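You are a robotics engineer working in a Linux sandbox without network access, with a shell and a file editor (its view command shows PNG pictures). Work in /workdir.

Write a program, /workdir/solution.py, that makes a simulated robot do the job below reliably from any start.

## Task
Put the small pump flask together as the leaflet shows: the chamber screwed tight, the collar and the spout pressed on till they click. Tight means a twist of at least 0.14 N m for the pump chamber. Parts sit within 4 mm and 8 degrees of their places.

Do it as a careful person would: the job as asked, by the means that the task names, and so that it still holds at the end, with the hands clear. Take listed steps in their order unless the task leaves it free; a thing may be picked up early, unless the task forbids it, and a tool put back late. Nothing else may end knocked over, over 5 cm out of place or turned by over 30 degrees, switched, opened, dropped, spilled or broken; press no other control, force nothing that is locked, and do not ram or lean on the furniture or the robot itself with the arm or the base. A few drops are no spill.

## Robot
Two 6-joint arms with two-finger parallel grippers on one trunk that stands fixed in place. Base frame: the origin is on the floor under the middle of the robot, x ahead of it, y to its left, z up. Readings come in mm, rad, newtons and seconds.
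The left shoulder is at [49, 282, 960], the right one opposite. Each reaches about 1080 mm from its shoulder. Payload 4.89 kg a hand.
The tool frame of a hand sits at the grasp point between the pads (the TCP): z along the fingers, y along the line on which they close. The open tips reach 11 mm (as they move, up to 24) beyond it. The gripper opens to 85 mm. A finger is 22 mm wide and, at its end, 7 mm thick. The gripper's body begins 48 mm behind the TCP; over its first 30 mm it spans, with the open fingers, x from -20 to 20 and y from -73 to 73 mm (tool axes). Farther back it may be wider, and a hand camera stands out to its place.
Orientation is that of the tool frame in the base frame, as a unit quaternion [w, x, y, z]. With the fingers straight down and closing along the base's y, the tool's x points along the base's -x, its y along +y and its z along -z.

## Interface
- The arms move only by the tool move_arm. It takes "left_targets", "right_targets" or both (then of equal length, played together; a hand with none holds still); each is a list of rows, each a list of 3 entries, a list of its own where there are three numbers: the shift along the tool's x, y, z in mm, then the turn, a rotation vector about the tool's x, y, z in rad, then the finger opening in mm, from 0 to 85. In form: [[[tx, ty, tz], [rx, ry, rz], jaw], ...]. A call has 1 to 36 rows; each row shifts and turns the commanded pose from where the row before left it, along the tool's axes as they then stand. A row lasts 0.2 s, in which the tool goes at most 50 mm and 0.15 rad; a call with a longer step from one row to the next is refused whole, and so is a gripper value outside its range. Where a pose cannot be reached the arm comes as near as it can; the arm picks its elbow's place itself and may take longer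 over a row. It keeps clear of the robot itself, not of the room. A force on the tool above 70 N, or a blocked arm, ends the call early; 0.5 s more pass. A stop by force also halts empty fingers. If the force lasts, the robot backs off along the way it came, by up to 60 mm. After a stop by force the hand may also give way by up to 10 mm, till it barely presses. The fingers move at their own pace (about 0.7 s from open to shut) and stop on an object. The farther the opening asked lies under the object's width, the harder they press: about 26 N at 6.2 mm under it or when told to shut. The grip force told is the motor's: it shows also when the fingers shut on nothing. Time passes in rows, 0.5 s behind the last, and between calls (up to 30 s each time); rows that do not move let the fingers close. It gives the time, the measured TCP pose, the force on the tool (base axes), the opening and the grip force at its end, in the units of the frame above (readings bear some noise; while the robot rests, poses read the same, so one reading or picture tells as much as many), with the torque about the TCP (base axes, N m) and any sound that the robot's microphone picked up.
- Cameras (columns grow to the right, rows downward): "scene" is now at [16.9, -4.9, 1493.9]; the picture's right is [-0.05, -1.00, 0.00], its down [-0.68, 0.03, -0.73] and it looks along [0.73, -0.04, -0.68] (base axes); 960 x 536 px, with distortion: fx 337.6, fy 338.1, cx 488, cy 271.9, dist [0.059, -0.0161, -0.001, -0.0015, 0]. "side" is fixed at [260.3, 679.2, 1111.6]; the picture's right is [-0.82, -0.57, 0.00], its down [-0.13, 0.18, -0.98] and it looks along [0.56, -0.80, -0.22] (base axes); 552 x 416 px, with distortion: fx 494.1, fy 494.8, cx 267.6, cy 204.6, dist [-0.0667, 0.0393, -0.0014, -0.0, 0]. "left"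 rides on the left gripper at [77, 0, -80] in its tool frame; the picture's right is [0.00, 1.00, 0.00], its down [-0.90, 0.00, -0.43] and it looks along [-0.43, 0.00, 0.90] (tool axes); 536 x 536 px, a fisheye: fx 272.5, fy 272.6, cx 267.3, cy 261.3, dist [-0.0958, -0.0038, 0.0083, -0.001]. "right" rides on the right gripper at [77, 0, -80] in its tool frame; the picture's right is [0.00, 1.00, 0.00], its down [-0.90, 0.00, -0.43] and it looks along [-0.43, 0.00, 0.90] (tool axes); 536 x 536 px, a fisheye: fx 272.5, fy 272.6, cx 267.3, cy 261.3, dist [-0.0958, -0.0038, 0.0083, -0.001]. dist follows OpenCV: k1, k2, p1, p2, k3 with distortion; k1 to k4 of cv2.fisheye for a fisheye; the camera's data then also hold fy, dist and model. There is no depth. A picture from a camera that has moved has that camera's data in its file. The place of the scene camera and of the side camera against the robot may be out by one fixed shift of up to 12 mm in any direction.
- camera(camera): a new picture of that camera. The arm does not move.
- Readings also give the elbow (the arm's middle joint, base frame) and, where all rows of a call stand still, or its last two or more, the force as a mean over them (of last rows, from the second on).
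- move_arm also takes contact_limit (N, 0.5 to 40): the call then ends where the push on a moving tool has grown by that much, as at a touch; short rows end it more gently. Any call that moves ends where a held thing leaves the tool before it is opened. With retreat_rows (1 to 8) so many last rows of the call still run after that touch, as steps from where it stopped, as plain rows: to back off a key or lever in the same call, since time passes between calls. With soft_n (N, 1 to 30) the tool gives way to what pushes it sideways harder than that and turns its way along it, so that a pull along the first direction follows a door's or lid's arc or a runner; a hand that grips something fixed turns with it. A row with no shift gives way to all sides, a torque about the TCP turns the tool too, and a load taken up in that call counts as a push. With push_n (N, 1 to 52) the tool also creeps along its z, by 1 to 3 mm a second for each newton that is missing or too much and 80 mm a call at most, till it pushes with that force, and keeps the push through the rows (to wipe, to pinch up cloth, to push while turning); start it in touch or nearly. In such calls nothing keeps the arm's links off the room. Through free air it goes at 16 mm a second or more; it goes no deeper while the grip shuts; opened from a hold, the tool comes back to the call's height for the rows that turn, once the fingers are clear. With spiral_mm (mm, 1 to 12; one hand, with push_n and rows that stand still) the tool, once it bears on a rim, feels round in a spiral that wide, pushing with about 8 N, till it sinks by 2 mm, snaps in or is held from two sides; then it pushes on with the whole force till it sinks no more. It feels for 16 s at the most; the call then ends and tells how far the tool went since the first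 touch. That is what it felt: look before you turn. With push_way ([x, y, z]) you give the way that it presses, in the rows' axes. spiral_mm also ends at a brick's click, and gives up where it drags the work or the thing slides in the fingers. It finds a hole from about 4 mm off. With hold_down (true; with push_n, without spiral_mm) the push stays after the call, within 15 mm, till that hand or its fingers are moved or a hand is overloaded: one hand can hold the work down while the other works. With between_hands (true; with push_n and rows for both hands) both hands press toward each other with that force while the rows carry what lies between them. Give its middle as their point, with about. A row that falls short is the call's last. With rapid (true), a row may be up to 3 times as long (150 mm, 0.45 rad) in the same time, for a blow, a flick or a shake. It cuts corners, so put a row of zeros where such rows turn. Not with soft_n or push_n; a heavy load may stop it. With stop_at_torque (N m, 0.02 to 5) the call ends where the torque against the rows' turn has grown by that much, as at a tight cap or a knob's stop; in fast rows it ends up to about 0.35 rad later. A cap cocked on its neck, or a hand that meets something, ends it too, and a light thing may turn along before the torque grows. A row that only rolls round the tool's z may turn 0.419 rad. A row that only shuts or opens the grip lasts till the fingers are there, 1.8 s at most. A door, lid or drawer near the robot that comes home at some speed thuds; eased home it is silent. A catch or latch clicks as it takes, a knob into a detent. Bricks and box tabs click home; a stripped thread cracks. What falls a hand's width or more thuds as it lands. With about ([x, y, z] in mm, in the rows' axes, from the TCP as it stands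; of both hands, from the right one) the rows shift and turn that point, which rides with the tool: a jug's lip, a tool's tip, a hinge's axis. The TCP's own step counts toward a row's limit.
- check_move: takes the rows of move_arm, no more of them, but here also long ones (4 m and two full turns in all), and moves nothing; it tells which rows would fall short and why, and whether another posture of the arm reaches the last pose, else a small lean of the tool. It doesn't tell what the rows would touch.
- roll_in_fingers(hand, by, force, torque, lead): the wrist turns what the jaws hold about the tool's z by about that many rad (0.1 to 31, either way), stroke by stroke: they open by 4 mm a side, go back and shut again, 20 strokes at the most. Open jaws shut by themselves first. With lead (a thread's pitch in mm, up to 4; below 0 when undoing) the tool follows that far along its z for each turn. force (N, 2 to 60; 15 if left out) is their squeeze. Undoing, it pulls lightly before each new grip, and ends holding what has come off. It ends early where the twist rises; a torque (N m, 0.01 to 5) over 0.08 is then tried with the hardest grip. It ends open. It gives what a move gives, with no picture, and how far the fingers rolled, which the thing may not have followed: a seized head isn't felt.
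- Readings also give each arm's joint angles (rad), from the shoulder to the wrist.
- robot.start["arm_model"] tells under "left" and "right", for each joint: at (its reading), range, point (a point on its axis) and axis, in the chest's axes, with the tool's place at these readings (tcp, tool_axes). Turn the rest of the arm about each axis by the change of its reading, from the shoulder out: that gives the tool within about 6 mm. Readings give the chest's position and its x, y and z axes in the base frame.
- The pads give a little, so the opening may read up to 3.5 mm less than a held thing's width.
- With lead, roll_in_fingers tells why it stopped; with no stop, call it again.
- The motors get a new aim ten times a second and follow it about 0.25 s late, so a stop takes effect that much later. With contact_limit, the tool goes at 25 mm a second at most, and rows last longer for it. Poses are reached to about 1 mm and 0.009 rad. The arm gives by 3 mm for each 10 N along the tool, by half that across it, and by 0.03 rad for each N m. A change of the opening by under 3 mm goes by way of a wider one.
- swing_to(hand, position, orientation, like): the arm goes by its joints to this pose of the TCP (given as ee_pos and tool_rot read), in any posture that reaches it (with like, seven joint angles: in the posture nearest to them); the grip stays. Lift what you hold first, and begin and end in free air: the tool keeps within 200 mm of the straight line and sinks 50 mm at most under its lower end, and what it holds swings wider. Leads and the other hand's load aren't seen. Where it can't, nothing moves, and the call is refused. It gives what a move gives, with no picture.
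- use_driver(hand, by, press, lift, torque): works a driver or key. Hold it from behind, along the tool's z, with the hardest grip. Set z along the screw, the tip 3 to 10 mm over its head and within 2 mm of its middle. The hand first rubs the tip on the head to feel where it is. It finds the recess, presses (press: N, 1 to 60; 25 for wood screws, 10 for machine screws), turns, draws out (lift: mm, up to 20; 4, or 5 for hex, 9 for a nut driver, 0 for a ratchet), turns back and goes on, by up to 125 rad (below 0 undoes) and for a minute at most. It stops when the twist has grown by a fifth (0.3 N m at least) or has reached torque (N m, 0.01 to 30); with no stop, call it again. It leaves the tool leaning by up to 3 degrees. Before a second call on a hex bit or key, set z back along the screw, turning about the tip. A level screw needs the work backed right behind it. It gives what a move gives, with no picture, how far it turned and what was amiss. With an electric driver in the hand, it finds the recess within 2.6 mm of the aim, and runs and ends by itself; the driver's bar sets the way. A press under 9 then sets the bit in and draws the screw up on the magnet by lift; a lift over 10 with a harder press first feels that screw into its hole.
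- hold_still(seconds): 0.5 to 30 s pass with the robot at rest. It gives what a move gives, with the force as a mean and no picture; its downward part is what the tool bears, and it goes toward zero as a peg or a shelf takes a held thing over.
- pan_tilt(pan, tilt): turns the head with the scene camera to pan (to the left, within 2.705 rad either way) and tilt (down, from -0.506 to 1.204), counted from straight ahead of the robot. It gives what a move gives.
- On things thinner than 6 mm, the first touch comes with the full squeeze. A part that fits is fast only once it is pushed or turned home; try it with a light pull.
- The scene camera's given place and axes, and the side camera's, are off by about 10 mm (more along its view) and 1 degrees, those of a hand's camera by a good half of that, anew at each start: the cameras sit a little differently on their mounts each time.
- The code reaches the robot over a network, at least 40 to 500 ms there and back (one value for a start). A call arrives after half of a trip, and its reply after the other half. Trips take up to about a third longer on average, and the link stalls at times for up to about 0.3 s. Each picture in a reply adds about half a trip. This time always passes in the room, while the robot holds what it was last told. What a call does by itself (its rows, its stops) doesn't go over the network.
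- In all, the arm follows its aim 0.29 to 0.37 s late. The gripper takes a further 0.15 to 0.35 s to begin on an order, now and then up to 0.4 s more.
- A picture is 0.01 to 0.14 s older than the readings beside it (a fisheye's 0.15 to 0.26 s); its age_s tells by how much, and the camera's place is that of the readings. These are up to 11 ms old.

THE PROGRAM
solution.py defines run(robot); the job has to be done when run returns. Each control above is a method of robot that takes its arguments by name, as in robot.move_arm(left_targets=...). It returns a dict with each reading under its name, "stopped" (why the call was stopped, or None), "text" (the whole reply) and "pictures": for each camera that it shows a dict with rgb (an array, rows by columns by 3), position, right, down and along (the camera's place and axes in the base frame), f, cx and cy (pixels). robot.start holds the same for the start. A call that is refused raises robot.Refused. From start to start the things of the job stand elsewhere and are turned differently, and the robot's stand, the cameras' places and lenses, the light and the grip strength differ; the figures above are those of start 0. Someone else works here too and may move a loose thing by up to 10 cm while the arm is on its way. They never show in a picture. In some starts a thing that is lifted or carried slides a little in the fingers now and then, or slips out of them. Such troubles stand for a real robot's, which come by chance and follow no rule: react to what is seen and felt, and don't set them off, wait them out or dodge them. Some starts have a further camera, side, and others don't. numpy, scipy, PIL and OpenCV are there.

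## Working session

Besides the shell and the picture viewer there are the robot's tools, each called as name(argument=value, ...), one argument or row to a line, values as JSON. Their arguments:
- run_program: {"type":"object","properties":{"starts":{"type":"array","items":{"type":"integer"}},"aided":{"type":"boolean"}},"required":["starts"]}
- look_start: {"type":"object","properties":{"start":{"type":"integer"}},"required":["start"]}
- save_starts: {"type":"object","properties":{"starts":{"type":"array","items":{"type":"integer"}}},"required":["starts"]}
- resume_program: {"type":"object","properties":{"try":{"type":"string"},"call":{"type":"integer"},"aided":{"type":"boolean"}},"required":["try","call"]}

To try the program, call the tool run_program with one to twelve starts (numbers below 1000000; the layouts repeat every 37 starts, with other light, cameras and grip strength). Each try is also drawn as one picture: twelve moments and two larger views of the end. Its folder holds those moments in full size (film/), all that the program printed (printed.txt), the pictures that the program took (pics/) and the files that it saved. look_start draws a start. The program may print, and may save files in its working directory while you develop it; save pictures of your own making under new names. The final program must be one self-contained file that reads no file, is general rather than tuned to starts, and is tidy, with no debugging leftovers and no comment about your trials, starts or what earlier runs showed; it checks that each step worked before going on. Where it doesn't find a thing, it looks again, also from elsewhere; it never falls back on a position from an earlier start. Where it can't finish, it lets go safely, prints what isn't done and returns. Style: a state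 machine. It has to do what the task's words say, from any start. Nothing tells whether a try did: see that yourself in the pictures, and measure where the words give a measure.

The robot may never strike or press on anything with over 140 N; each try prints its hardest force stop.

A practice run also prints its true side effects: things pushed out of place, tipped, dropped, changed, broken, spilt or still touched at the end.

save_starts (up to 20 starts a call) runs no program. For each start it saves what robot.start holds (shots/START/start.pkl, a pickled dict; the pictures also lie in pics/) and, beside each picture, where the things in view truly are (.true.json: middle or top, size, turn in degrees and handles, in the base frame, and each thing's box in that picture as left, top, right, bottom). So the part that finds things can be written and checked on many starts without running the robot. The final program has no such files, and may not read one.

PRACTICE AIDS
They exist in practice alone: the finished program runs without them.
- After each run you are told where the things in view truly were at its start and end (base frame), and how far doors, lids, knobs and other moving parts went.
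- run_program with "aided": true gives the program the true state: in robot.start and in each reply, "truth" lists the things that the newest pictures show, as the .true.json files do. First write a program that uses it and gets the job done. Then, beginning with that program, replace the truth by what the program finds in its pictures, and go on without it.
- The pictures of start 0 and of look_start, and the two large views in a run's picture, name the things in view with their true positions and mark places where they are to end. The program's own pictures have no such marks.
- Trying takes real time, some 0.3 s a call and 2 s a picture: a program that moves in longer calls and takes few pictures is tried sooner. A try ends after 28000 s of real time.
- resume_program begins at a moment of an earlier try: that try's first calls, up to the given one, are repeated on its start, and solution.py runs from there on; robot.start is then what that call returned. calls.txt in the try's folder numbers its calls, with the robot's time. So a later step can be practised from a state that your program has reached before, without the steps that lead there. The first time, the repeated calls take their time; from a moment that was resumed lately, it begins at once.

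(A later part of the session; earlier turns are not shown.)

```bash
cd /workdir && wc -l src/* && cat src/a_head.py && cat src/b_shapes.py
```

```text
  109 src/a_head.py
  190 src/b_shapes.py
  136 src/c_see.py
  190 src/d_find.py
  113 src/e_arm.py
  380 src/f_job.py
 1118 total
"""Puts the small pump flask together, part by part, in the order of its leaflet.

The things are found by matching their outlines in the pictures of the hand cameras, which
are first calibrated on the things themselves. Lengths are in mm and angles in degrees.
"""
import math
import re
from dataclasses import dataclass, field, replace
from functools import cached_property

import cv2
import numpy as np
from scipy.optimize import least_squares
from scipy.spatial.transform import Rotation

UP = np.array([0.0, 0.0, 1.0])
HALO = np.array([(math.cos(angle), math.sin(angle), 0) for angle in np.radians(range(0, 360, 24))])

# The room: where on the table things can stand, and the nearest that the leaflet's foot comes.
TABLE_X, TABLE_Y, TABLE_Z = (640.0, 1010.0), (-290.0, 390.0), 740.0
LEAFLET_X, LEAFLET_Y, LEAFLET_SLOPE = 930.0, -130.0, 0.5

# The hands. A mount is the shift and turn by which a camera sits otherwise than stated.
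CAMERA_ON_TOOL = np.array([77.0, 0.0, -80.0])
CAMERA_AXES = np.array([[0.0, -0.9023, -0.4311], [1.0, 0.0, 0.0], [0.0, -0.4311, 0.9023]])
MOUNT_SPREAD = np.array([6.0, 6.0, 6.0, 0.5, 0.5, 0.5])
WIDE_OPEN = 85.0
PITCH = 20.0
HEADROOM = 35.0

# Poses of the left hand (x, y, least z, yaw, pitch); the right hand's are their mirror images.
PARKING = (600, 330, 1060, 0, 10)
LOOKOUTS = (((740, 235, 1050, 0, 0), (810, 170, 960, 60, 5), (800, 145, 960, -20, 20), (810, 105, 960, -90, 5)),
            ((760, 60, 1020, -20, 0), (850, 230, 990, -70, 10), (730, 170, 960, 30, 0), (780, 260, 960, -40, 10)))

# The things in the order of the search, plainest first, with the least score that counts as a find.
LEAST_SCORE = {"flask": 0.2, "plunger": 0.42, "gasket": 0.36, "valve": 0.3, "bellows": 0.28, "chamber": 0.23,
               "collar": 0.25, "siphon": 0.15, "spout": 0.22, "spring": 0.18}
PLAIN_PARTS = ("plunger", "gasket", "valve", "bellows", "chamber", "collar")
HOLDER_LIFT = {"siphon": 14.0, "valve": 7.0}
PEG_RADIUS = 43.5

THREAD_PITCH = 3.0
STROKE = 120.0
AIMED_TWIST, LEAST_TWIST = 0.26, 0.19   # N m; tight is 0.14


@dataclass(frozen=True)
class Part:
    """A step of the leaflet. The three last heights are those of the part's foot over the flask's."""
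    name: str
    width: float    # between the fingers
    bite: float     # height of the finger tips over its foot
    entry: float    # where it begins to need its true place
    bears: float    # where the hand feels it come to bear
    seat: float     # where it sits in the end
    fastening: str = ""


PARTS = (Part("gasket", 48, 8.5, 154, 146.5, 144),
         Part("siphon", 16, 136, 42, 30, 30),
         Part("chamber", 58, 29, 162, 150.4, 143, "screw"),
         Part("valve", 14, 12, 176, 167, 167),
         Part("spring", 24, 23, 186, 166.3, 166),
         Part("bellows", 49, 28, 201, 167.5, 166),
         Part("plunger", 40, 12, 206, 202.3, 202),
         Part("collar", 58, 8, 226, 192, 192, "click"),
         Part("spout", 21, 9, 152, 140, 140, "click"))


class Setback(Exception):
    """A step did not go as it should."""


def spin(yaw):
    return Rotation.from_euler("z", yaw, degrees=True).as_matrix()


def heading(yaw):
    return spin(yaw)[:, 0]


def bearing(vector):
    return math.degrees(math.atan2(vector[1], vector[0]))


def wrap(angle):
    return (angle + 180.0) % 360.0 - 180.0


def turned(vector):
    """The rotation matrix of a rotation vector in degrees."""
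    return cv2.Rodrigues(np.radians(np.asarray(vector, float)))[0]


def tool_axes(yaw, pitch):
    """Fingers down and tipped toward the yaw by the pitch, with the camera on the near side."""
    return spin(yaw) @ turned((0, -pitch, 0)) @ np.diag([-1.0, 1.0, -1.0])


def tool_yaw(axes):
    return bearing(axes[:, 1]) - 90.0


def tip_reach(opening):
    """How far the finger tips stand out beyond the TCP at this opening."""
    return 11.0 + 0.93 * (math.sqrt(57.15 ** 2 - (opening / 2 - 4.9) ** 2) - 43.0)


# --------------------------------------------------------------------------------------
# Shapes, each about the middle of its foot

@dataclass
class Shape:
    tubes: list = field(default_factory=list)   # inner radius, outer radius, bottom, top, x
    rims: list = field(default_factory=list)    # radius, height, x: circles that show as edges
    boxes: list = field(default_factory=list)   # two opposite corners
    rods: list = field(default_factory=list)    # two ends and a radius
    tint: tuple = None                          # weights of red, green and blue that bring it out

    @property
    def height(self):
        return max(tube[3] for tube in self.tubes)

    @property
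    def radius(self):
        return max(tube[1] for tube in self.tubes)

    @property
    def core(self):
        """The part of the shape that looks the same however it is turned."""
        return Shape(*([ring for ring in rings if ring[-1] == 0] for rings in (self.tubes, self.rims)))

    @property
    def is_round(self):
        return not (self.boxes or self.rods)

    def topped(self, other, height):
        """This shape with a round one on its axis."""
        return replace(self, rims=self.rims + [(radius, z + height, x) for radius, z, x in other.rims],
                       tubes=self.tubes + [(inner, outer, bottom + height, top + height, x)
                                           for inner, outer, bottom, top, x in other.tubes])

    def hides(self, points, eye):
        """Which of the points this shape covers, seen from the eye (all in its own axes)."""
        ray = eye - points + 1e-9
        hidden = np.zeros(len(points), bool)
        for inner, outer, bottom, top, x in self.tubes:
            start, flat = points[:, :2] - (x, 0), ray[:, :2]
            ends = (np.array([[bottom + 0.6], [top - 0.6]]) - points[:, 2]) / ray[:, 2]
            first, last = np.clip(ends.min(0), 0, 1), np.clip(ends.max(0), 0, 1)
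            closest = np.clip(-(start * flat).sum(1) / (flat * flat).sum(1), first, last)
            near, *far = (np.linalg.norm(start + t[:, None] * flat, axis=1) for t in (closest, first, last))
            hidden |= (last > first) & (near < outer - 0.6) & (np.maximum(*far) > inner + 0.6 * (inner > 0))
        for low, high in self.boxes:
            one, other = (np.add(low, 0.6) - points) / ray, (np.add(high, -0.6) - points) / ray
            hidden |= np.minimum(one, other).max(1).clip(0) < np.maximum(one, other).min(1).clip(None, 1)
        return hidden

    def outline(self, eye, spacing):
        """Points on the edges that the eye sees, and the edges' directions there."""
        points, along, lines = [], [], []
        for radius, height, x in self.rims:
            count = max(12, int(2 * math.pi * radius / spacing))
            angle = np.arange(count) * 2 * math.pi / count
            cos, sin, zero = np.cos(angle), np.sin(angle), np.zeros(count)
            points.append(np.stack([x + radius * cos, radius * sin, zero + height], 1))
            along.append(np.stack([-sin, cos, zero], 1))
        for _, outer, bottom, top, x in self.tubes:
            distance = math.hypot(eye[0] - x, eye[1])
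            for side in (-1, 1) if distance > 1.5 * outer and top - bottom > 6 else ():
                angle = math.atan2(eye[1], eye[0] - x) + side * math.acos(outer / distance)
                at = (x + outer * math.cos(angle), outer * math.sin(angle))
                lines.append(((*at, bottom), (*at, top)))
        for (x0, y0, z0), (x1, y1, z1) in self.boxes:
            lines += [((x0, y, z), (x1, y, z)) for y in (y0, y1) for z in (z0, z1)]
            lines += [((x1, y0, z), (x1, y1, z)) for z in (z0, z1)]
        for start, end, radius in self.rods:
            across = np.cross(end - start, eye - start)
            lines += [(start + side * across, end + side * across) for side in
                      np.array([-radius, radius]) / np.linalg.norm(across)]
        for start, end in lines:
            step = np.subtract(end, start)
            length = np.linalg.norm(step)
            share = (np.arange(math.ceil(length / spacing)) + 0.5) / math.ceil(length / spacing)
            points.append(start + share[:, None] * step)
            along.append(np.tile(step / length, (len(share), 1)))
        points, along = np.vstack(points), np.vstack(along)
        ray = eye - points
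        crosswise = np.linalg.norm(np.cross(ray, along), axis=1) / np.linalg.norm(ray, axis=1)
        keep = ~self.hides(points, eye) & (crosswise > 0.35)
        return points[keep], along[keep]


def round_shape(tubes, rims, tint=None):
    return Shape([(*tube, 0) for tube in tubes], [(*rim, 0) for rim in rims], tint=tint)


def flask_shape():
    """The flask with its peg toward x and its handle 115 degrees further round."""
    shape = round_shape([(0, 55.2, 0, 121), (0, 55.8, 121, 134), (0, 52, 134, 140), (19, 24.5, 140, 154)],
                        [(56, 1), (55.2, 17), (55.3, 121), (52.3, 140), (24.5, 154), (19, 154)])
    shape.tubes.append((0, 4.5, 140, 151, PEG_RADIUS))
    shape.rims += [(3.5, 151.7, PEG_RADIUS), (4.5, 141, PEG_RADIUS)]
    bends = [radius * heading(115) + height * UP for radius, height in ((56, 126), (88, 123), (88, 43), (56, 30))]
    shape.rods = [(start, end, 6.5) for start, end in zip(bends, bends[1:])]
    return shape


SHAPES = {
    "flask": flask_shape(),
    "gasket": round_shape([(15, 18.8, 1, 10), (15, 24, 10, 14)], [(24, 14), (15, 13.7), (24, 10.3), (18.8, 1)]),
    "siphon": round_shape([(0, 3.5, 0, 128), (0, 21, 128, 132), (3, 8, 132, 146)],
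                          [(21, 132), (21, 128), (8, 146), (3, 146), (8, 132.5)]),
    "chamber": round_shape([(25.5, 29, 0, 49), (8.5, 26, 20, 23)], [(29, 49), (25.5, 49), (29.2, 0.6), (8.5, 23)]),
    "valve": round_shape([(0, 2.4, 0, 9.5), (0, 6.8, 9.5, 19)], [(6.8, 19), (6.8, 9.5)], tint=(-2, 5, -3)),
    "spring": round_shape([(11.8, 11.8, 2, 34)], [(10.8, 35), (11.8, 2.8)]),
    "bellows": round_shape([(14, 22.2, 36, 40), (14, 24, 3, 36)], [(22.2, 40.2), (14, 40), (24.5, 3)]),
    "plunger": round_shape([(0, 23.8, 4, 7.5), (0, 20, 7.5, 22)],
                           [(17.8, 24.4), (23.8, 7.8), (23.9, 4.2), (20, 7.5)], tint=(1.5, -3, 1.5)),
    "collar": round_shape([(20.6, 29, 18, 22), (26, 29, 0, 18)], [(29, 22), (20.6, 21.6), (29.2, 0.4)]),
    "spout": Shape([(0, 10.5, 1, 21, 0), (0, 6.3, 1, 13, 44)], [(10, 22, 0), (10.5, 1.5, 0), (6.3, 1.5, 44)],
                   [((4, -9, 13), (50.7, 9, 21.2))]),
    "siphon holder": round_shape([(0, 48, 0, 14), (0, 11, 14, 60)], []),
    "valve holder": round_shape([(0, 27, 0, 16)], []),
}


@dataclass
class Thing:
    """A shape at a place; its axes are the columns of a matrix."""
    shape: Shape
    place: np.ndarray
    axes: np.ndarray = field(default_factory=lambda: np.eye(3))

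    def own(self, points):
        return (points - self.place) @ self.axes

    def hides(self, points, eye):
        return self.shape.hides(self.own(points), self.own(eye))

    def outline(self, eye, spacing):
        points, along = self.shape.outline(self.own(eye), spacing)
        return self.place + points @ self.axes.T, along @ self.axes.T

    def moved(self, shift, turn=(0, 0, 0), pivot=None):
        pivot, rotation = self.place if pivot is None else pivot, turned(turn)
        return Thing(self.shape, pivot + shift + rotation @ (self.place - pivot), rotation @ self.axes)

    def carried(self, place, axes):
        """The same thing, where its own place and axes were given in a frame with these."""
        return Thing(self.shape, place + axes @ self.place, axes @ self.axes)

    @property
    def yaw(self):
        return bearing(self.axes[:, 0])

    def footprint(self):
        """Upright cylinders that hold the thing, as rows of x, y, radius and top."""
        lean = math.sqrt(max(0.0, 1 - self.axes[2, 2] ** 2))
        strands = [((x, 0, bottom), (x, 0, top), radius, lean * radius)
                   for _, radius, bottom, top, x in self.shape.tubes]
        strands += [((x0 + y, 0, z), (x1 - y, 0, z), y, lean * y) for (x0, _, _), (x1, y, z) in self.shape.boxes]
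        strands += [(start, end, radius, radius) for start, end, radius in self.shape.rods]
        return np.array([(x, y, radius, z + rise) for start, end, radius, rise in strands
                         for x, y, z in self.place + np.linspace(start, end, 5) @ self.axes.T])


def gripper_boxes(opening):
    """The gripper's body, links and fingers as boxes in the tool's axes."""
    inside, tip = opening / 2, tip_reach(opening)
    boxes = [((-21, -max(55, inside + 31), -78), (21, max(55, inside + 31), -46))]
    for x, width, front in ((11.5, 8.5, tip + 0.5), (11.5, 15, tip - 16), (16, 32, tip - 36)):
        boxes += [((-x, inside, -48), (x, inside + width, front)),
                  ((-x, -inside - width, -48), (x, -inside, front))]
    return boxes




def hand_points(opening):
    """Points all over the gripper, its camera and the wrist, in the tool's axes."""
    boxes = [*gripper_boxes(opening), ((20, -25, -105), (100, 25, -62))]
    wrist = [(37 + depth / 10) * HALO - depth * UP for depth in range(80, 200, 20)]
    return np.vstack([*(lattice(low, high, 7) for low, high in boxes), *wrist])


def lattice(low, high, count):
    return np.stack(np.meshgrid(*np.linspace(low, high, count).T), -1).reshape(-1, 3)


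def crowding(points, things):
    """A cost that grows as the points come within 15 mm of the things or of the leaflet."""
    behind = points[points[:, 1] > LEAFLET_Y]
    gaps = [np.min(LEAFLET_X + LEAFLET_SLOPE * (behind[:, 2] - TABLE_Z) - behind[:, 0], initial=99)]
    for thing in things:
        x, y, radius, top = thing.footprint().T
        gaps.append(np.maximum(np.hypot(points[:, :1] - x, points[:, 1:2] - y) - radius, points[:, 2:] - top).min())
    return np.sum(np.clip(15 - np.array(gaps), 0, None) ** 2)
```

```bash
cd /workdir && cat src/c_see.py && cat src/d_find.py
```

```text
# --------------------------------------------------------------------------------------
# Seeing

class View:
    """A picture of a hand camera. The mount says how the camera truly sits on the hand."""
    DIRECTIONS = 12

    def __init__(self, picture, tcp, opening, mount):
        self.lens = picture
        self.image = cv2.GaussianBlur(picture["rgb"].astype(np.float32), (0, 0), 0.7)
        stated = np.array([picture["right"], picture["down"], picture["along"]]).T
        self.tcp, self.tool_axes = np.array(tcp, float), Rotation.from_matrix(stated @ CAMERA_AXES.T).as_matrix()
        self.tints = {}
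        self.set_mount(mount)
        self.free = self.free_pixels(opening)

    def free_pixels(self, opening):
        """The part of the fisheye's circle that the gripper does not cover."""
        height, width = self.image.shape[:2]
        free = cv2.circle(np.zeros((height, width), np.uint8), (width // 2, height // 2), width // 2 - 12, 1, -1)
        for low, high in gripper_boxes(opening):
            pixels = self.project(self.tcp + lattice(low, high, 4) @ self.tool_axes.T)
            cv2.fillConvexPoly(free, cv2.convexHull(np.rint(pixels).astype(np.int32)), 0)
        return free

    def set_mount(self, mount):
        axes = self.tool_axes @ CAMERA_AXES
        self.eye = self.tcp + self.tool_axes @ CAMERA_ON_TOOL + axes @ mount[:3]
        self.axes = axes @ turned(mount[3:])

    def project(self, points):
        x, y, z = np.moveaxis((points - self.eye.astype(points.dtype)) @ self.axes.astype(points.dtype), -1, 0)
        radius = np.sqrt(x * x + y * y) + 1e-6
        angle = np.arctan2(radius, z)
        lens, square = self.lens, angle * angle
        k1, k2, k3, k4 = map(float, lens["dist"])
        scale = angle * (1 + square * (k1 + square * (k2 + square * (k3 + square * k4)))) / radius
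        return np.stack([lens["cx"] + lens["f"] * scale * x, lens["cy"] + lens["fy"] * scale * y], -1)

    def pixel_index(self, points):
        """Where the points lie in the flattened picture."""
        height, width = self.image.shape[:2]
        pixel = (self.project(points) + 0.5).astype(np.int32)
        return pixel[..., 1].clip(0, height - 1) * width + pixel[..., 0].clip(0, width - 1)

    def sees(self, points, others=()):
        seen = self.free.ravel()[self.pixel_index(points)] > 0
        for thing in others:
            seen &= ~thing.hides(points, self.eye)
        return seen

    def normals(self, points, along):
        step = self.project(points + 0.1 * along) - self.project(points)
        return step[:, ::-1] * (1, -1) / np.linalg.norm(step, axis=1, keepdims=True)

    def edges_of(self, thing, others=(), pixels=3.0):
        """The visible points on a thing's edges, and the edges' normals in the picture."""
        spacing = pixels * np.linalg.norm(thing.place - self.eye) / self.lens["f"]
        points, along = thing.outline(self.eye, spacing)
        seen = self.sees(points, others)
        return points[seen], self.normals(points[seen], along[seen])

    @cached_property
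    def edge_maps(self):
        """For each direction of the normal, how clear an edge each pixel shows (0 to 1)."""
        tone = 100 * np.log(self.image + 25)
        across, down = (cv2.Sobel(tone, cv2.CV_32F, *order) / 8 for order in ((1, 0), (0, 1)))
        xx, xy, yy = ((a * b).sum(2).ravel() for a, b in ((across, across), (across, down), (down, down)))
        turns = [heading(180 * k / self.DIRECTIONS).tolist() for k in range(self.DIRECTIONS)]
        steep = np.sqrt([np.abs(c * c * xx + 2 * c * s * xy + s * s * yy) for c, s, _ in turns])
        return (steep - 1.5 * np.roll(steep, self.DIRECTIONS // 2, 0)).clip(0) / (steep + 4)

    @cached_property
    def clutter(self):
        return cv2.blur(self.edge_maps.max(0).reshape(self.free.shape), (7, 7)).ravel()

    def match(self, points, normals, tint=None):
        """For each point, how clearly an edge with that normal passes through it, plus its tint."""
        index = self.pixel_index(points)
        direction = np.rint(np.arctan2(normals[:, 1], normals[:, 0]) * self.DIRECTIONS / math.pi).astype(int)
        merit = self.edge_maps[direction % self.DIRECTIONS, index]
        if tint and tint not in self.tints:
            self.tints[tint] = (self.image @ np.float32(tint) / (self.image.sum(2) + 40)).clip(0, 0.4).ravel()
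        return merit + self.tints[tint][index] if tint else merit

    def nearest_edges(self, points, normals, reach):
        """Where each point's edge lies along its normal, in pixels, and how clear it is (0 to 1)."""
        pixels = self.project(points)
        offsets = np.arange(-reach - 1, reach + 1.01, 0.5)
        across = (pixels[:, None] + offsets[:, None] * normals[:, None]).astype(np.float32)
        line = cv2.remap(self.image, across[..., 0], across[..., 1], cv2.INTER_CUBIC)
        steep = np.linalg.norm(line[:, 2:] - line[:, :-2], axis=2)
        before, here, after = steep[:, :-2], steep[:, 1:-1], steep[:, 2:]
        merit = here * (here >= before) * (here > after) * np.exp(-(offsets[2:-2] / reach) ** 2)
        best = np.arange(len(points)), merit.argmax(1)
        bend = np.minimum(before[best] - 2 * here[best] + after[best], -1e-6)
        offset = offsets[2:-2][best[1]] + np.clip(0.25 * (before[best] - after[best]) / bend, -0.5, 0.5)
        floor = 0.06 * (line.mean((1, 2)) + 25)
        return (pixels * normals).sum(1) + offset, (merit[best] > 0) * here[best] / (here[best] + floor)


def adjust(scene, start, spread, reaches=(3.0, 2.0, 1.5)):
    """Changes some numbers till the edges of a scene lie on those of the pictures.

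    scene(numbers) gives (view, thing, things in front) for every sighting. The spread says how
    far each number may lie from zero. Returns the numbers and the share of edges that agree.
    """
    numbers, spread = np.array(start, float), np.array(spread, float)
    agreement = 0.0
    for reach in reaches:
        targets = []
        for view, thing, others in scene(numbers):
            points, normals = view.edges_of(thing, others)
            found = view.nearest_edges(points, normals, reach) if len(points) else (np.zeros(0), np.zeros(0))
            targets.append((thing.own(points), normals, *found))
        clarity = np.concatenate([target[3] for target in targets])
        if len(clarity) < 12:
            return numbers, 0.0

        def misses(trial):
            return np.concatenate([(view.project(thing.place + points @ thing.axes.T) * normals).sum(1) - edge
                                   for (view, thing, _), (points, normals, edge, _) in zip(scene(trial), targets)])

        miss = misses(numbers)
        slope = np.array([misses(numbers + 0.01 * unit) - miss for unit in np.eye(len(numbers))]).T / 0.01
        change = np.zeros(len(numbers))
        for _ in range(6):
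            weight = clarity ** 2 / (1 + ((miss + slope @ change) / (0.35 * reach)) ** 2) ** 2
            change = -np.linalg.solve(slope.T @ (weight[:, None] * slope) + np.diag(spread ** -2),
                                      slope.T @ (weight * miss) + numbers * spread ** -2)
        numbers = numbers + change
        agreement = np.mean(clarity * np.exp(-(miss + slope @ change) ** 2))
    scene(numbers)
    return numbers, agreement


def sweep(view, thing, shifts, others=(), tile=80.0):
    """How well the picture shows the thing after each of many shifts; nan where it can't tell.

    Its edges count for it, and clutter round about counts against it.
    """
    shape = thing.shape
    tops = thing.place + shape.height * thing.axes[:, 2] + shifts
    tiles = np.floor((shifts - shifts.min(0)) / tile) @ (1e4, 1e2, 1)
    seen = np.linalg.norm(tops - view.eye, axis=1) < 450
    if tiles.any():
        seen &= view.sees(tops, others)
    ring = shape.height / 2 * thing.axes[:, 2] + (shape.radius + 16) * HALO
    scores = np.full(len(shifts), np.nan)
    for number in np.unique(tiles[seen]):
        chosen = seen & (tiles == number)
        sample = thing.moved(shifts[chosen].mean(0))
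        rest = np.float32(thing.place + shifts[chosen] - sample.place)[:, None]
        points, along = sample.outline(view.eye, max(2.5, shape.radius / 4))
        free = view.sees(points, others)
        if free.sum() > 0.35 * len(free):
            points, along = points[free], along[free]
            on, off = (view.clutter[view.pixel_index(np.float32(spots) + rest)]
                       for spots in (points[::3], sample.place + ring))
            edges = view.match(np.float32(points) + rest, view.normals(points, along), shape.tint)
            scores[chosen] = edges.mean(1) + on.mean(1) / 4 - np.median(off, axis=1) / 2
    return scores


def consensus(scores):
    """The mean over the views that can tell, lowered where those are few."""
    scores = np.array(scores)
    return np.nansum(scores, 0) / (np.isfinite(scores).sum(0) + len(scores) / 8)


def grid(x_range, y_range, step):
    x, y = np.meshgrid(np.arange(*x_range, step), np.arange(*y_range, step), indexing="ij")
    return np.stack([x, y, np.zeros_like(x)], -1)


def around(place, reach, step):
    return grid((place[0] - reach, place[0] + reach), (place[1] - reach, place[1] + reach), step)


def standing(name):
    """A thing as it stands on the table or in its holder, at the origin's x and y."""
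    return Thing(SHAPES[name], UP * (TABLE_Z + HOLDER_LIFT.get(name, 0)))


def fit_upright(views, thing, others=(), height=False, reaches=(3.0, 2.0, 1.5)):
    """Refines where a thing stands; returns it and the share of its edges that agree."""
    def placed(numbers):
        return thing.moved(numbers[:3], (0, 0, numbers[3]))

    spread = (5, 5, 5 if height else 1e-3, 1e-3 if thing.shape.is_round else 10)
    numbers, agreement = adjust(lambda numbers: [(view, placed(numbers), others) for view in views],
                                np.zeros(4), spread, reaches)
    return placed(numbers), agreement


def best_turn(views, thing, others):
    """Turns a thing about its upright axis to where what sticks out from it shows best."""
    shape, core = thing.shape, Thing(thing.shape.core, thing.place)
    rings = ([ring for ring in rings if ring[-1] != 0] for rings in (shape.tubes, shape.rims))
    limbs = Thing(Shape(*rings, shape.boxes, shape.rods), thing.place, thing.axes)

    def score(turn):
        turned_limbs = limbs.moved(0, (0, 0, turn))
        merits = np.concatenate([view.match(*view.edges_of(turned_limbs, [core, *others])) for view in views])
        return merits.sum() / (len(merits) + 20) + 0.06 * math.exp(-(turn / 15) ** 2)

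    return thing.moved(0, (0, 0, max(range(-180, 180, 3), key=score)))


def search(views, thing, places, others=()):
    """Which of the places suits a thing best; returns it there and its score.

    Where two suit about as well, the place that it has now is preferred.
    """
    shifts = places.reshape(-1, 3) - thing.place * (1, 1, 0)
    core = thing if thing.shape.is_round else Thing(thing.shape.core, thing.place)
    scores = consensus([sweep(view, core, shifts, others) for view in views])
    merits = scores * (1 + 0.3 * np.exp(-(shifts ** 2).sum(1) / 9))
    if core is thing:
        return fit_upright(views, thing.moved(shifts[merits.argmax()]), others)[0], scores[merits.argmax()]
    finds, least = [(thing, 0.0)], max((0.5 if thing.shape.boxes else 0.8) * merits.max(), 0.05)
    while merits.max() > least and len(finds) < 8:
        shift = shifts[merits.argmax()]
        merits[np.linalg.norm(shifts - shift, axis=1) < 10] = 0
        found = fit_upright(views, best_turn(views, thing.moved(shift), others), others)[0]
        finds.append((found, score_of(views, found, others)))
    return max(finds, key=lambda find: find[1])


def score_of(views, thing, others=()):
    return consensus([sweep(view, thing, np.zeros((1, 3)), others) for view in views])[0]


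def clear_of(places, radius, things):
    """Those of the places where a thing of this radius has room to stand."""
    places = places.reshape(-1, 3)
    for thing in things:
        for x, y, other_radius, _ in np.unique(thing.footprint() * (1, 1, 1, 0), axis=0):
            places = places[np.hypot(places[:, 0] - x, places[:, 1] - y) > other_radius + min(radius, 20) - 6]
    return places


def fit_held(view, thing, pinch):
    """Where a held thing is now, which may have slid down or swung about the line of the pads."""
    hinge = view.tool_axes[:, 1]
    slides = np.arange(-14.0, 6.1)
    swings = np.arange(-16.0, 16.1, 2.0)
    scores = np.nan_to_num([sweep(view, thing.moved(0, swing * hinge, pinch), slides[:, None] * UP)
                            for swing in swings])
    merits = scores * (1 + 0.2 * np.exp(-(slides / 2) ** 2) + 0.2 * np.exp(-(swings[:, None] / 3) ** 2))
    swing, slide = np.unravel_index(merits.argmax(), merits.shape)

    def placed(numbers):
        return thing.moved(numbers[:3], numbers[3] * hinge, pinch)

    numbers, _ = adjust(lambda numbers: [(view, placed(numbers), ())],
                        (0, 0, slides[slide], swings[swing]), (0.3, 0.3, 3, 1.5))
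    return placed(numbers), scores[swing, slide]


def track_plain_parts(views):
    """Finds the plainest parts in views whose mounts are not known yet.

    Returns, for each part, where each view on its own puts it.
    """
    places = grid(TABLE_X, TABLE_Y, 3.0)
    shifts, size = places.reshape(-1, 3), places.shape[:2]
    disc = cv2.getStructuringElement(cv2.MORPH_ELLIPSE, (11, 11))
    maps = {name: [sweep(view, standing(name), shifts).reshape(size) for view in views] for name in PLAIN_PARTS}
    totals = {name: consensus([scores * 0 + cv2.dilate(np.nan_to_num(scores), disc) for scores in maps[name]])
              for name in PLAIN_PARTS}
    tracks = {}
    while totals:
        name = max(totals, key=lambda name: totals[name].max())
        away = np.linalg.norm(places - shifts[totals.pop(name).argmax()], axis=2)
        totals = {other: total * (away > 40) for other, total in totals.items()}
        near = [np.nan_to_num(scores) * (away < 30) for scores in maps[name]]
        tracks[name] = {view: fit_upright([view], standing(name).moved(shifts[scores.argmax()]))[0]
                        for view, scores in zip(views, near) if scores.max() > 0.25}
    return tracks


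def rough_mount(views, tracks):
    """The mount with which one camera's views come nearest to agreeing on the tracked parts."""
    bundles = []
    for track in tracks.values():
        tops = {view: track[view].place + UP * track[view].shape.height for view in views if view in track}
        bundles.append([(view, view.axes.T @ (top - view.eye), top[2]) for view, top in tops.items()])

    def scatter(mount):
        misses = [mount / MOUNT_SPREAD]
        for view in views:
            view.set_mount(mount)
        for bundle in bundles:
            rays = [(view.eye, view.axes @ ray, height) for view, ray, height in bundle]
            spots = [(eye + ray * (height - eye[2]) / ray[2])[:2] for eye, ray, height in rays]
            misses += [one - other for i, one in enumerate(spots) for other in spots[:i]]
        return np.concatenate(misses)

    mount = least_squares(scatter, np.zeros(6), loss="soft_l1").x
    mount = least_squares(scatter, mount, loss="cauchy").x
    scatter(mount)
    return mount


def fine_mount(views, things, mount):
    """The mount with which one camera's views agree on the things' edges, and how well they do."""
    things = {name: Thing(thing.shape.core, thing.place) for name, thing in things.items()}
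    in_front = {name: [things["flask"]] if name != "flask" and "flask" in things else [] for name in things}
    sightings = [(view, name) for view in views for name, thing in things.items()
                 if np.linalg.norm(thing.place - view.eye) < 400
                 and search([view], thing, around(thing.place, 6, 2), in_front[name])[1] > LEAST_SCORE[name]]
    names = sorted({name for _, name in sightings})
    if len(sightings) < 8:
        return mount, 0.0

    def scene(numbers):
        for view in views:
            view.set_mount(numbers[:6])
        shifts = dict(zip(names, numbers[6:].reshape(-1, 2)))
        now = {name: things[name].moved((*shift, 0)) for name, shift in shifts.items()}
        return [(view, now[name], in_front[name]) for view, name in sightings]

    numbers, agreement = adjust(scene, [*mount, *[0, 0] * len(names)], [*MOUNT_SPREAD, *[5, 5] * len(names)],
                                (4.0, 3.0, 2.0, 1.5, 1.5))
    return numbers[:6], agreement
```

```bash
cd /workdir && cat src/e_arm.py
```

```text
# --------------------------------------------------------------------------------------
# Moving

class Arm:
    """One arm with its hand and camera. Its load is the held thing, in the tool's axes."""

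    def __init__(self, robot, side, sounds):
        self.robot, self.side, self.sounds = robot, side, sounds
        self.mirror = 1 if side == "left" else -1
        self.base = np.array([60.0, 420.0 * self.mirror, 0.0])
        self.mount, self.calibrated = np.zeros(6), False
        self.jaw, self.load, self.parked = WIDE_OPEN, None, False
        self.read(robot.start)

    def read(self, reply):
        w, x, y, z = reply[f"{self.side}_tool_rot"]
        self.axes = Rotation.from_quat([x, y, z, w]).as_matrix()
        self.tcp = np.array(reply[f"{self.side}_ee_pos"], float)
        self.force = np.array(reply.get(f"{self.side}_mean force", reply[f"{self.side}_ft_force"]), float)
        self.torque = np.array(reply[f"{self.side}_torque"], float)
        self.opening = reply[f"{self.side}_gripper_width"]
        self.sounds.extend(re.findall("snap|click|pop", str(reply.get("heard"))))
        if self.load is not None and self.opening < 6:
            self.load = None
            raise Setback("it slipped out of the fingers")

    @property
    def held(self):
        return self.load.carried(self.tcp, self.axes)

    def hold(self, thing):
        self.load = thing.carried(-self.tcp @ self.axes, self.axes.T)

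    def ahead(self, place):
        """The yaw in which the arm points when it reaches for a place."""
        return bearing(place - self.base)

    def pose(self, x, y, z, yaw, pitch):
        """A pose that is given for the left hand, as this hand takes it."""
        return np.array([x, y * self.mirror, z], float), tool_axes(yaw * self.mirror, pitch)

    def twist(self, axis):
        """The torque on the tool about an upright axis, in N m."""
        return self.torque[2] + np.cross((self.tcp - axis) / 1000, self.force)[2]

    def look(self):
        picture = self.robot.camera(camera=self.side)["pictures"][self.side]
        return View(picture, self.tcp, self.opening, self.mount)

    def line(self, place, axes, step):
        """Poses on the straight way to a pose. The wrist never turns through the side where it has its stop."""
        middle = -25.0 * self.mirror
        yaws = np.array([middle + wrap(tool_yaw(one) - middle) for one in (self.axes, axes)])
        first = spin(-yaws[0]) @ self.axes
        tipping = Rotation.from_matrix(spin(-yaws[1]) @ axes @ first.T).as_rotvec(degrees=True)
        turn = np.ptp(yaws) + np.linalg.norm(tipping)
        count = math.ceil(max(np.linalg.norm(place - self.tcp) / step, turn / 8, 1))
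        return [(self.tcp + share * (place - self.tcp),
                 spin(np.interp(share, (0, 1), yaws)) @ turned(share * tipping) @ first)
                for share in np.arange(1, count + 1) / count]

    def rows(self, poses):
        return [[((place - start) @ before).tolist(), Rotation.from_matrix(before.T @ axes).as_rotvec().tolist(),
                 float(self.jaw)] for (start, before), (place, axes) in zip([(self.tcp, self.axes), *poses], poses)]

    def follow(self, poses, **options):
        """Goes through the poses; tells whether one of the stops asked for in the options came first."""
        self.parked = False
        rows = self.rows(poses)
        for first in range(0, len(rows), 36):
            reply = self.robot.move_arm(**{f"{self.side}_targets": rows[first:first + 36]}, **options)
            self.read(reply)
            if "left the tool" in str(reply["stopped"]):
                self.load = None
                raise Setback("it slipped out of the fingers")
            if reply["stopped"] and not options:
                raise Setback("the arm was stopped on its way")
            if reply["stopped"]:
                return True
        return False

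    def move(self, place, axes=None, step=30.0, rest=0, **options):
        poses = self.line(place, self.axes if axes is None else axes, step)
        return self.follow(poses + poses[-1:] * rest, **options)

    def creep(self, place, axes=None, step=5.0):
        """Goes to a pose near things, ready to stop at a touch."""
        if self.move(place, axes, step, rest=2, contact_limit=5):
            raise Setback("the hand met something on its way")
        if np.linalg.norm(self.tcp - place) > 8:
            raise Setback("the arm fell short")

    def stay(self, **options):
        return self.move(self.tcp, rest=2, **options)

    def can_reach(self, poses):
        reply = self.robot.check_move(**{f"{self.side}_targets": self.rows(poses)})
        return not any("fall short" in key for key in reply)

    def grip(self, width):
        self.jaw = 0.0
        self.stay()
        if abs(self.opening - width) > 3:
            raise Setback("the fingers did not get hold of it")

    def let_go(self, opening):
        """Takes back what the hand presses with, and opens it."""
        if self.force[2] > 2:
            self.move(self.tcp + 0.3 * self.force[2] * UP, step=2)
        self.load, self.jaw = None, min(opening, WIDE_OPEN)
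        self.stay()
```

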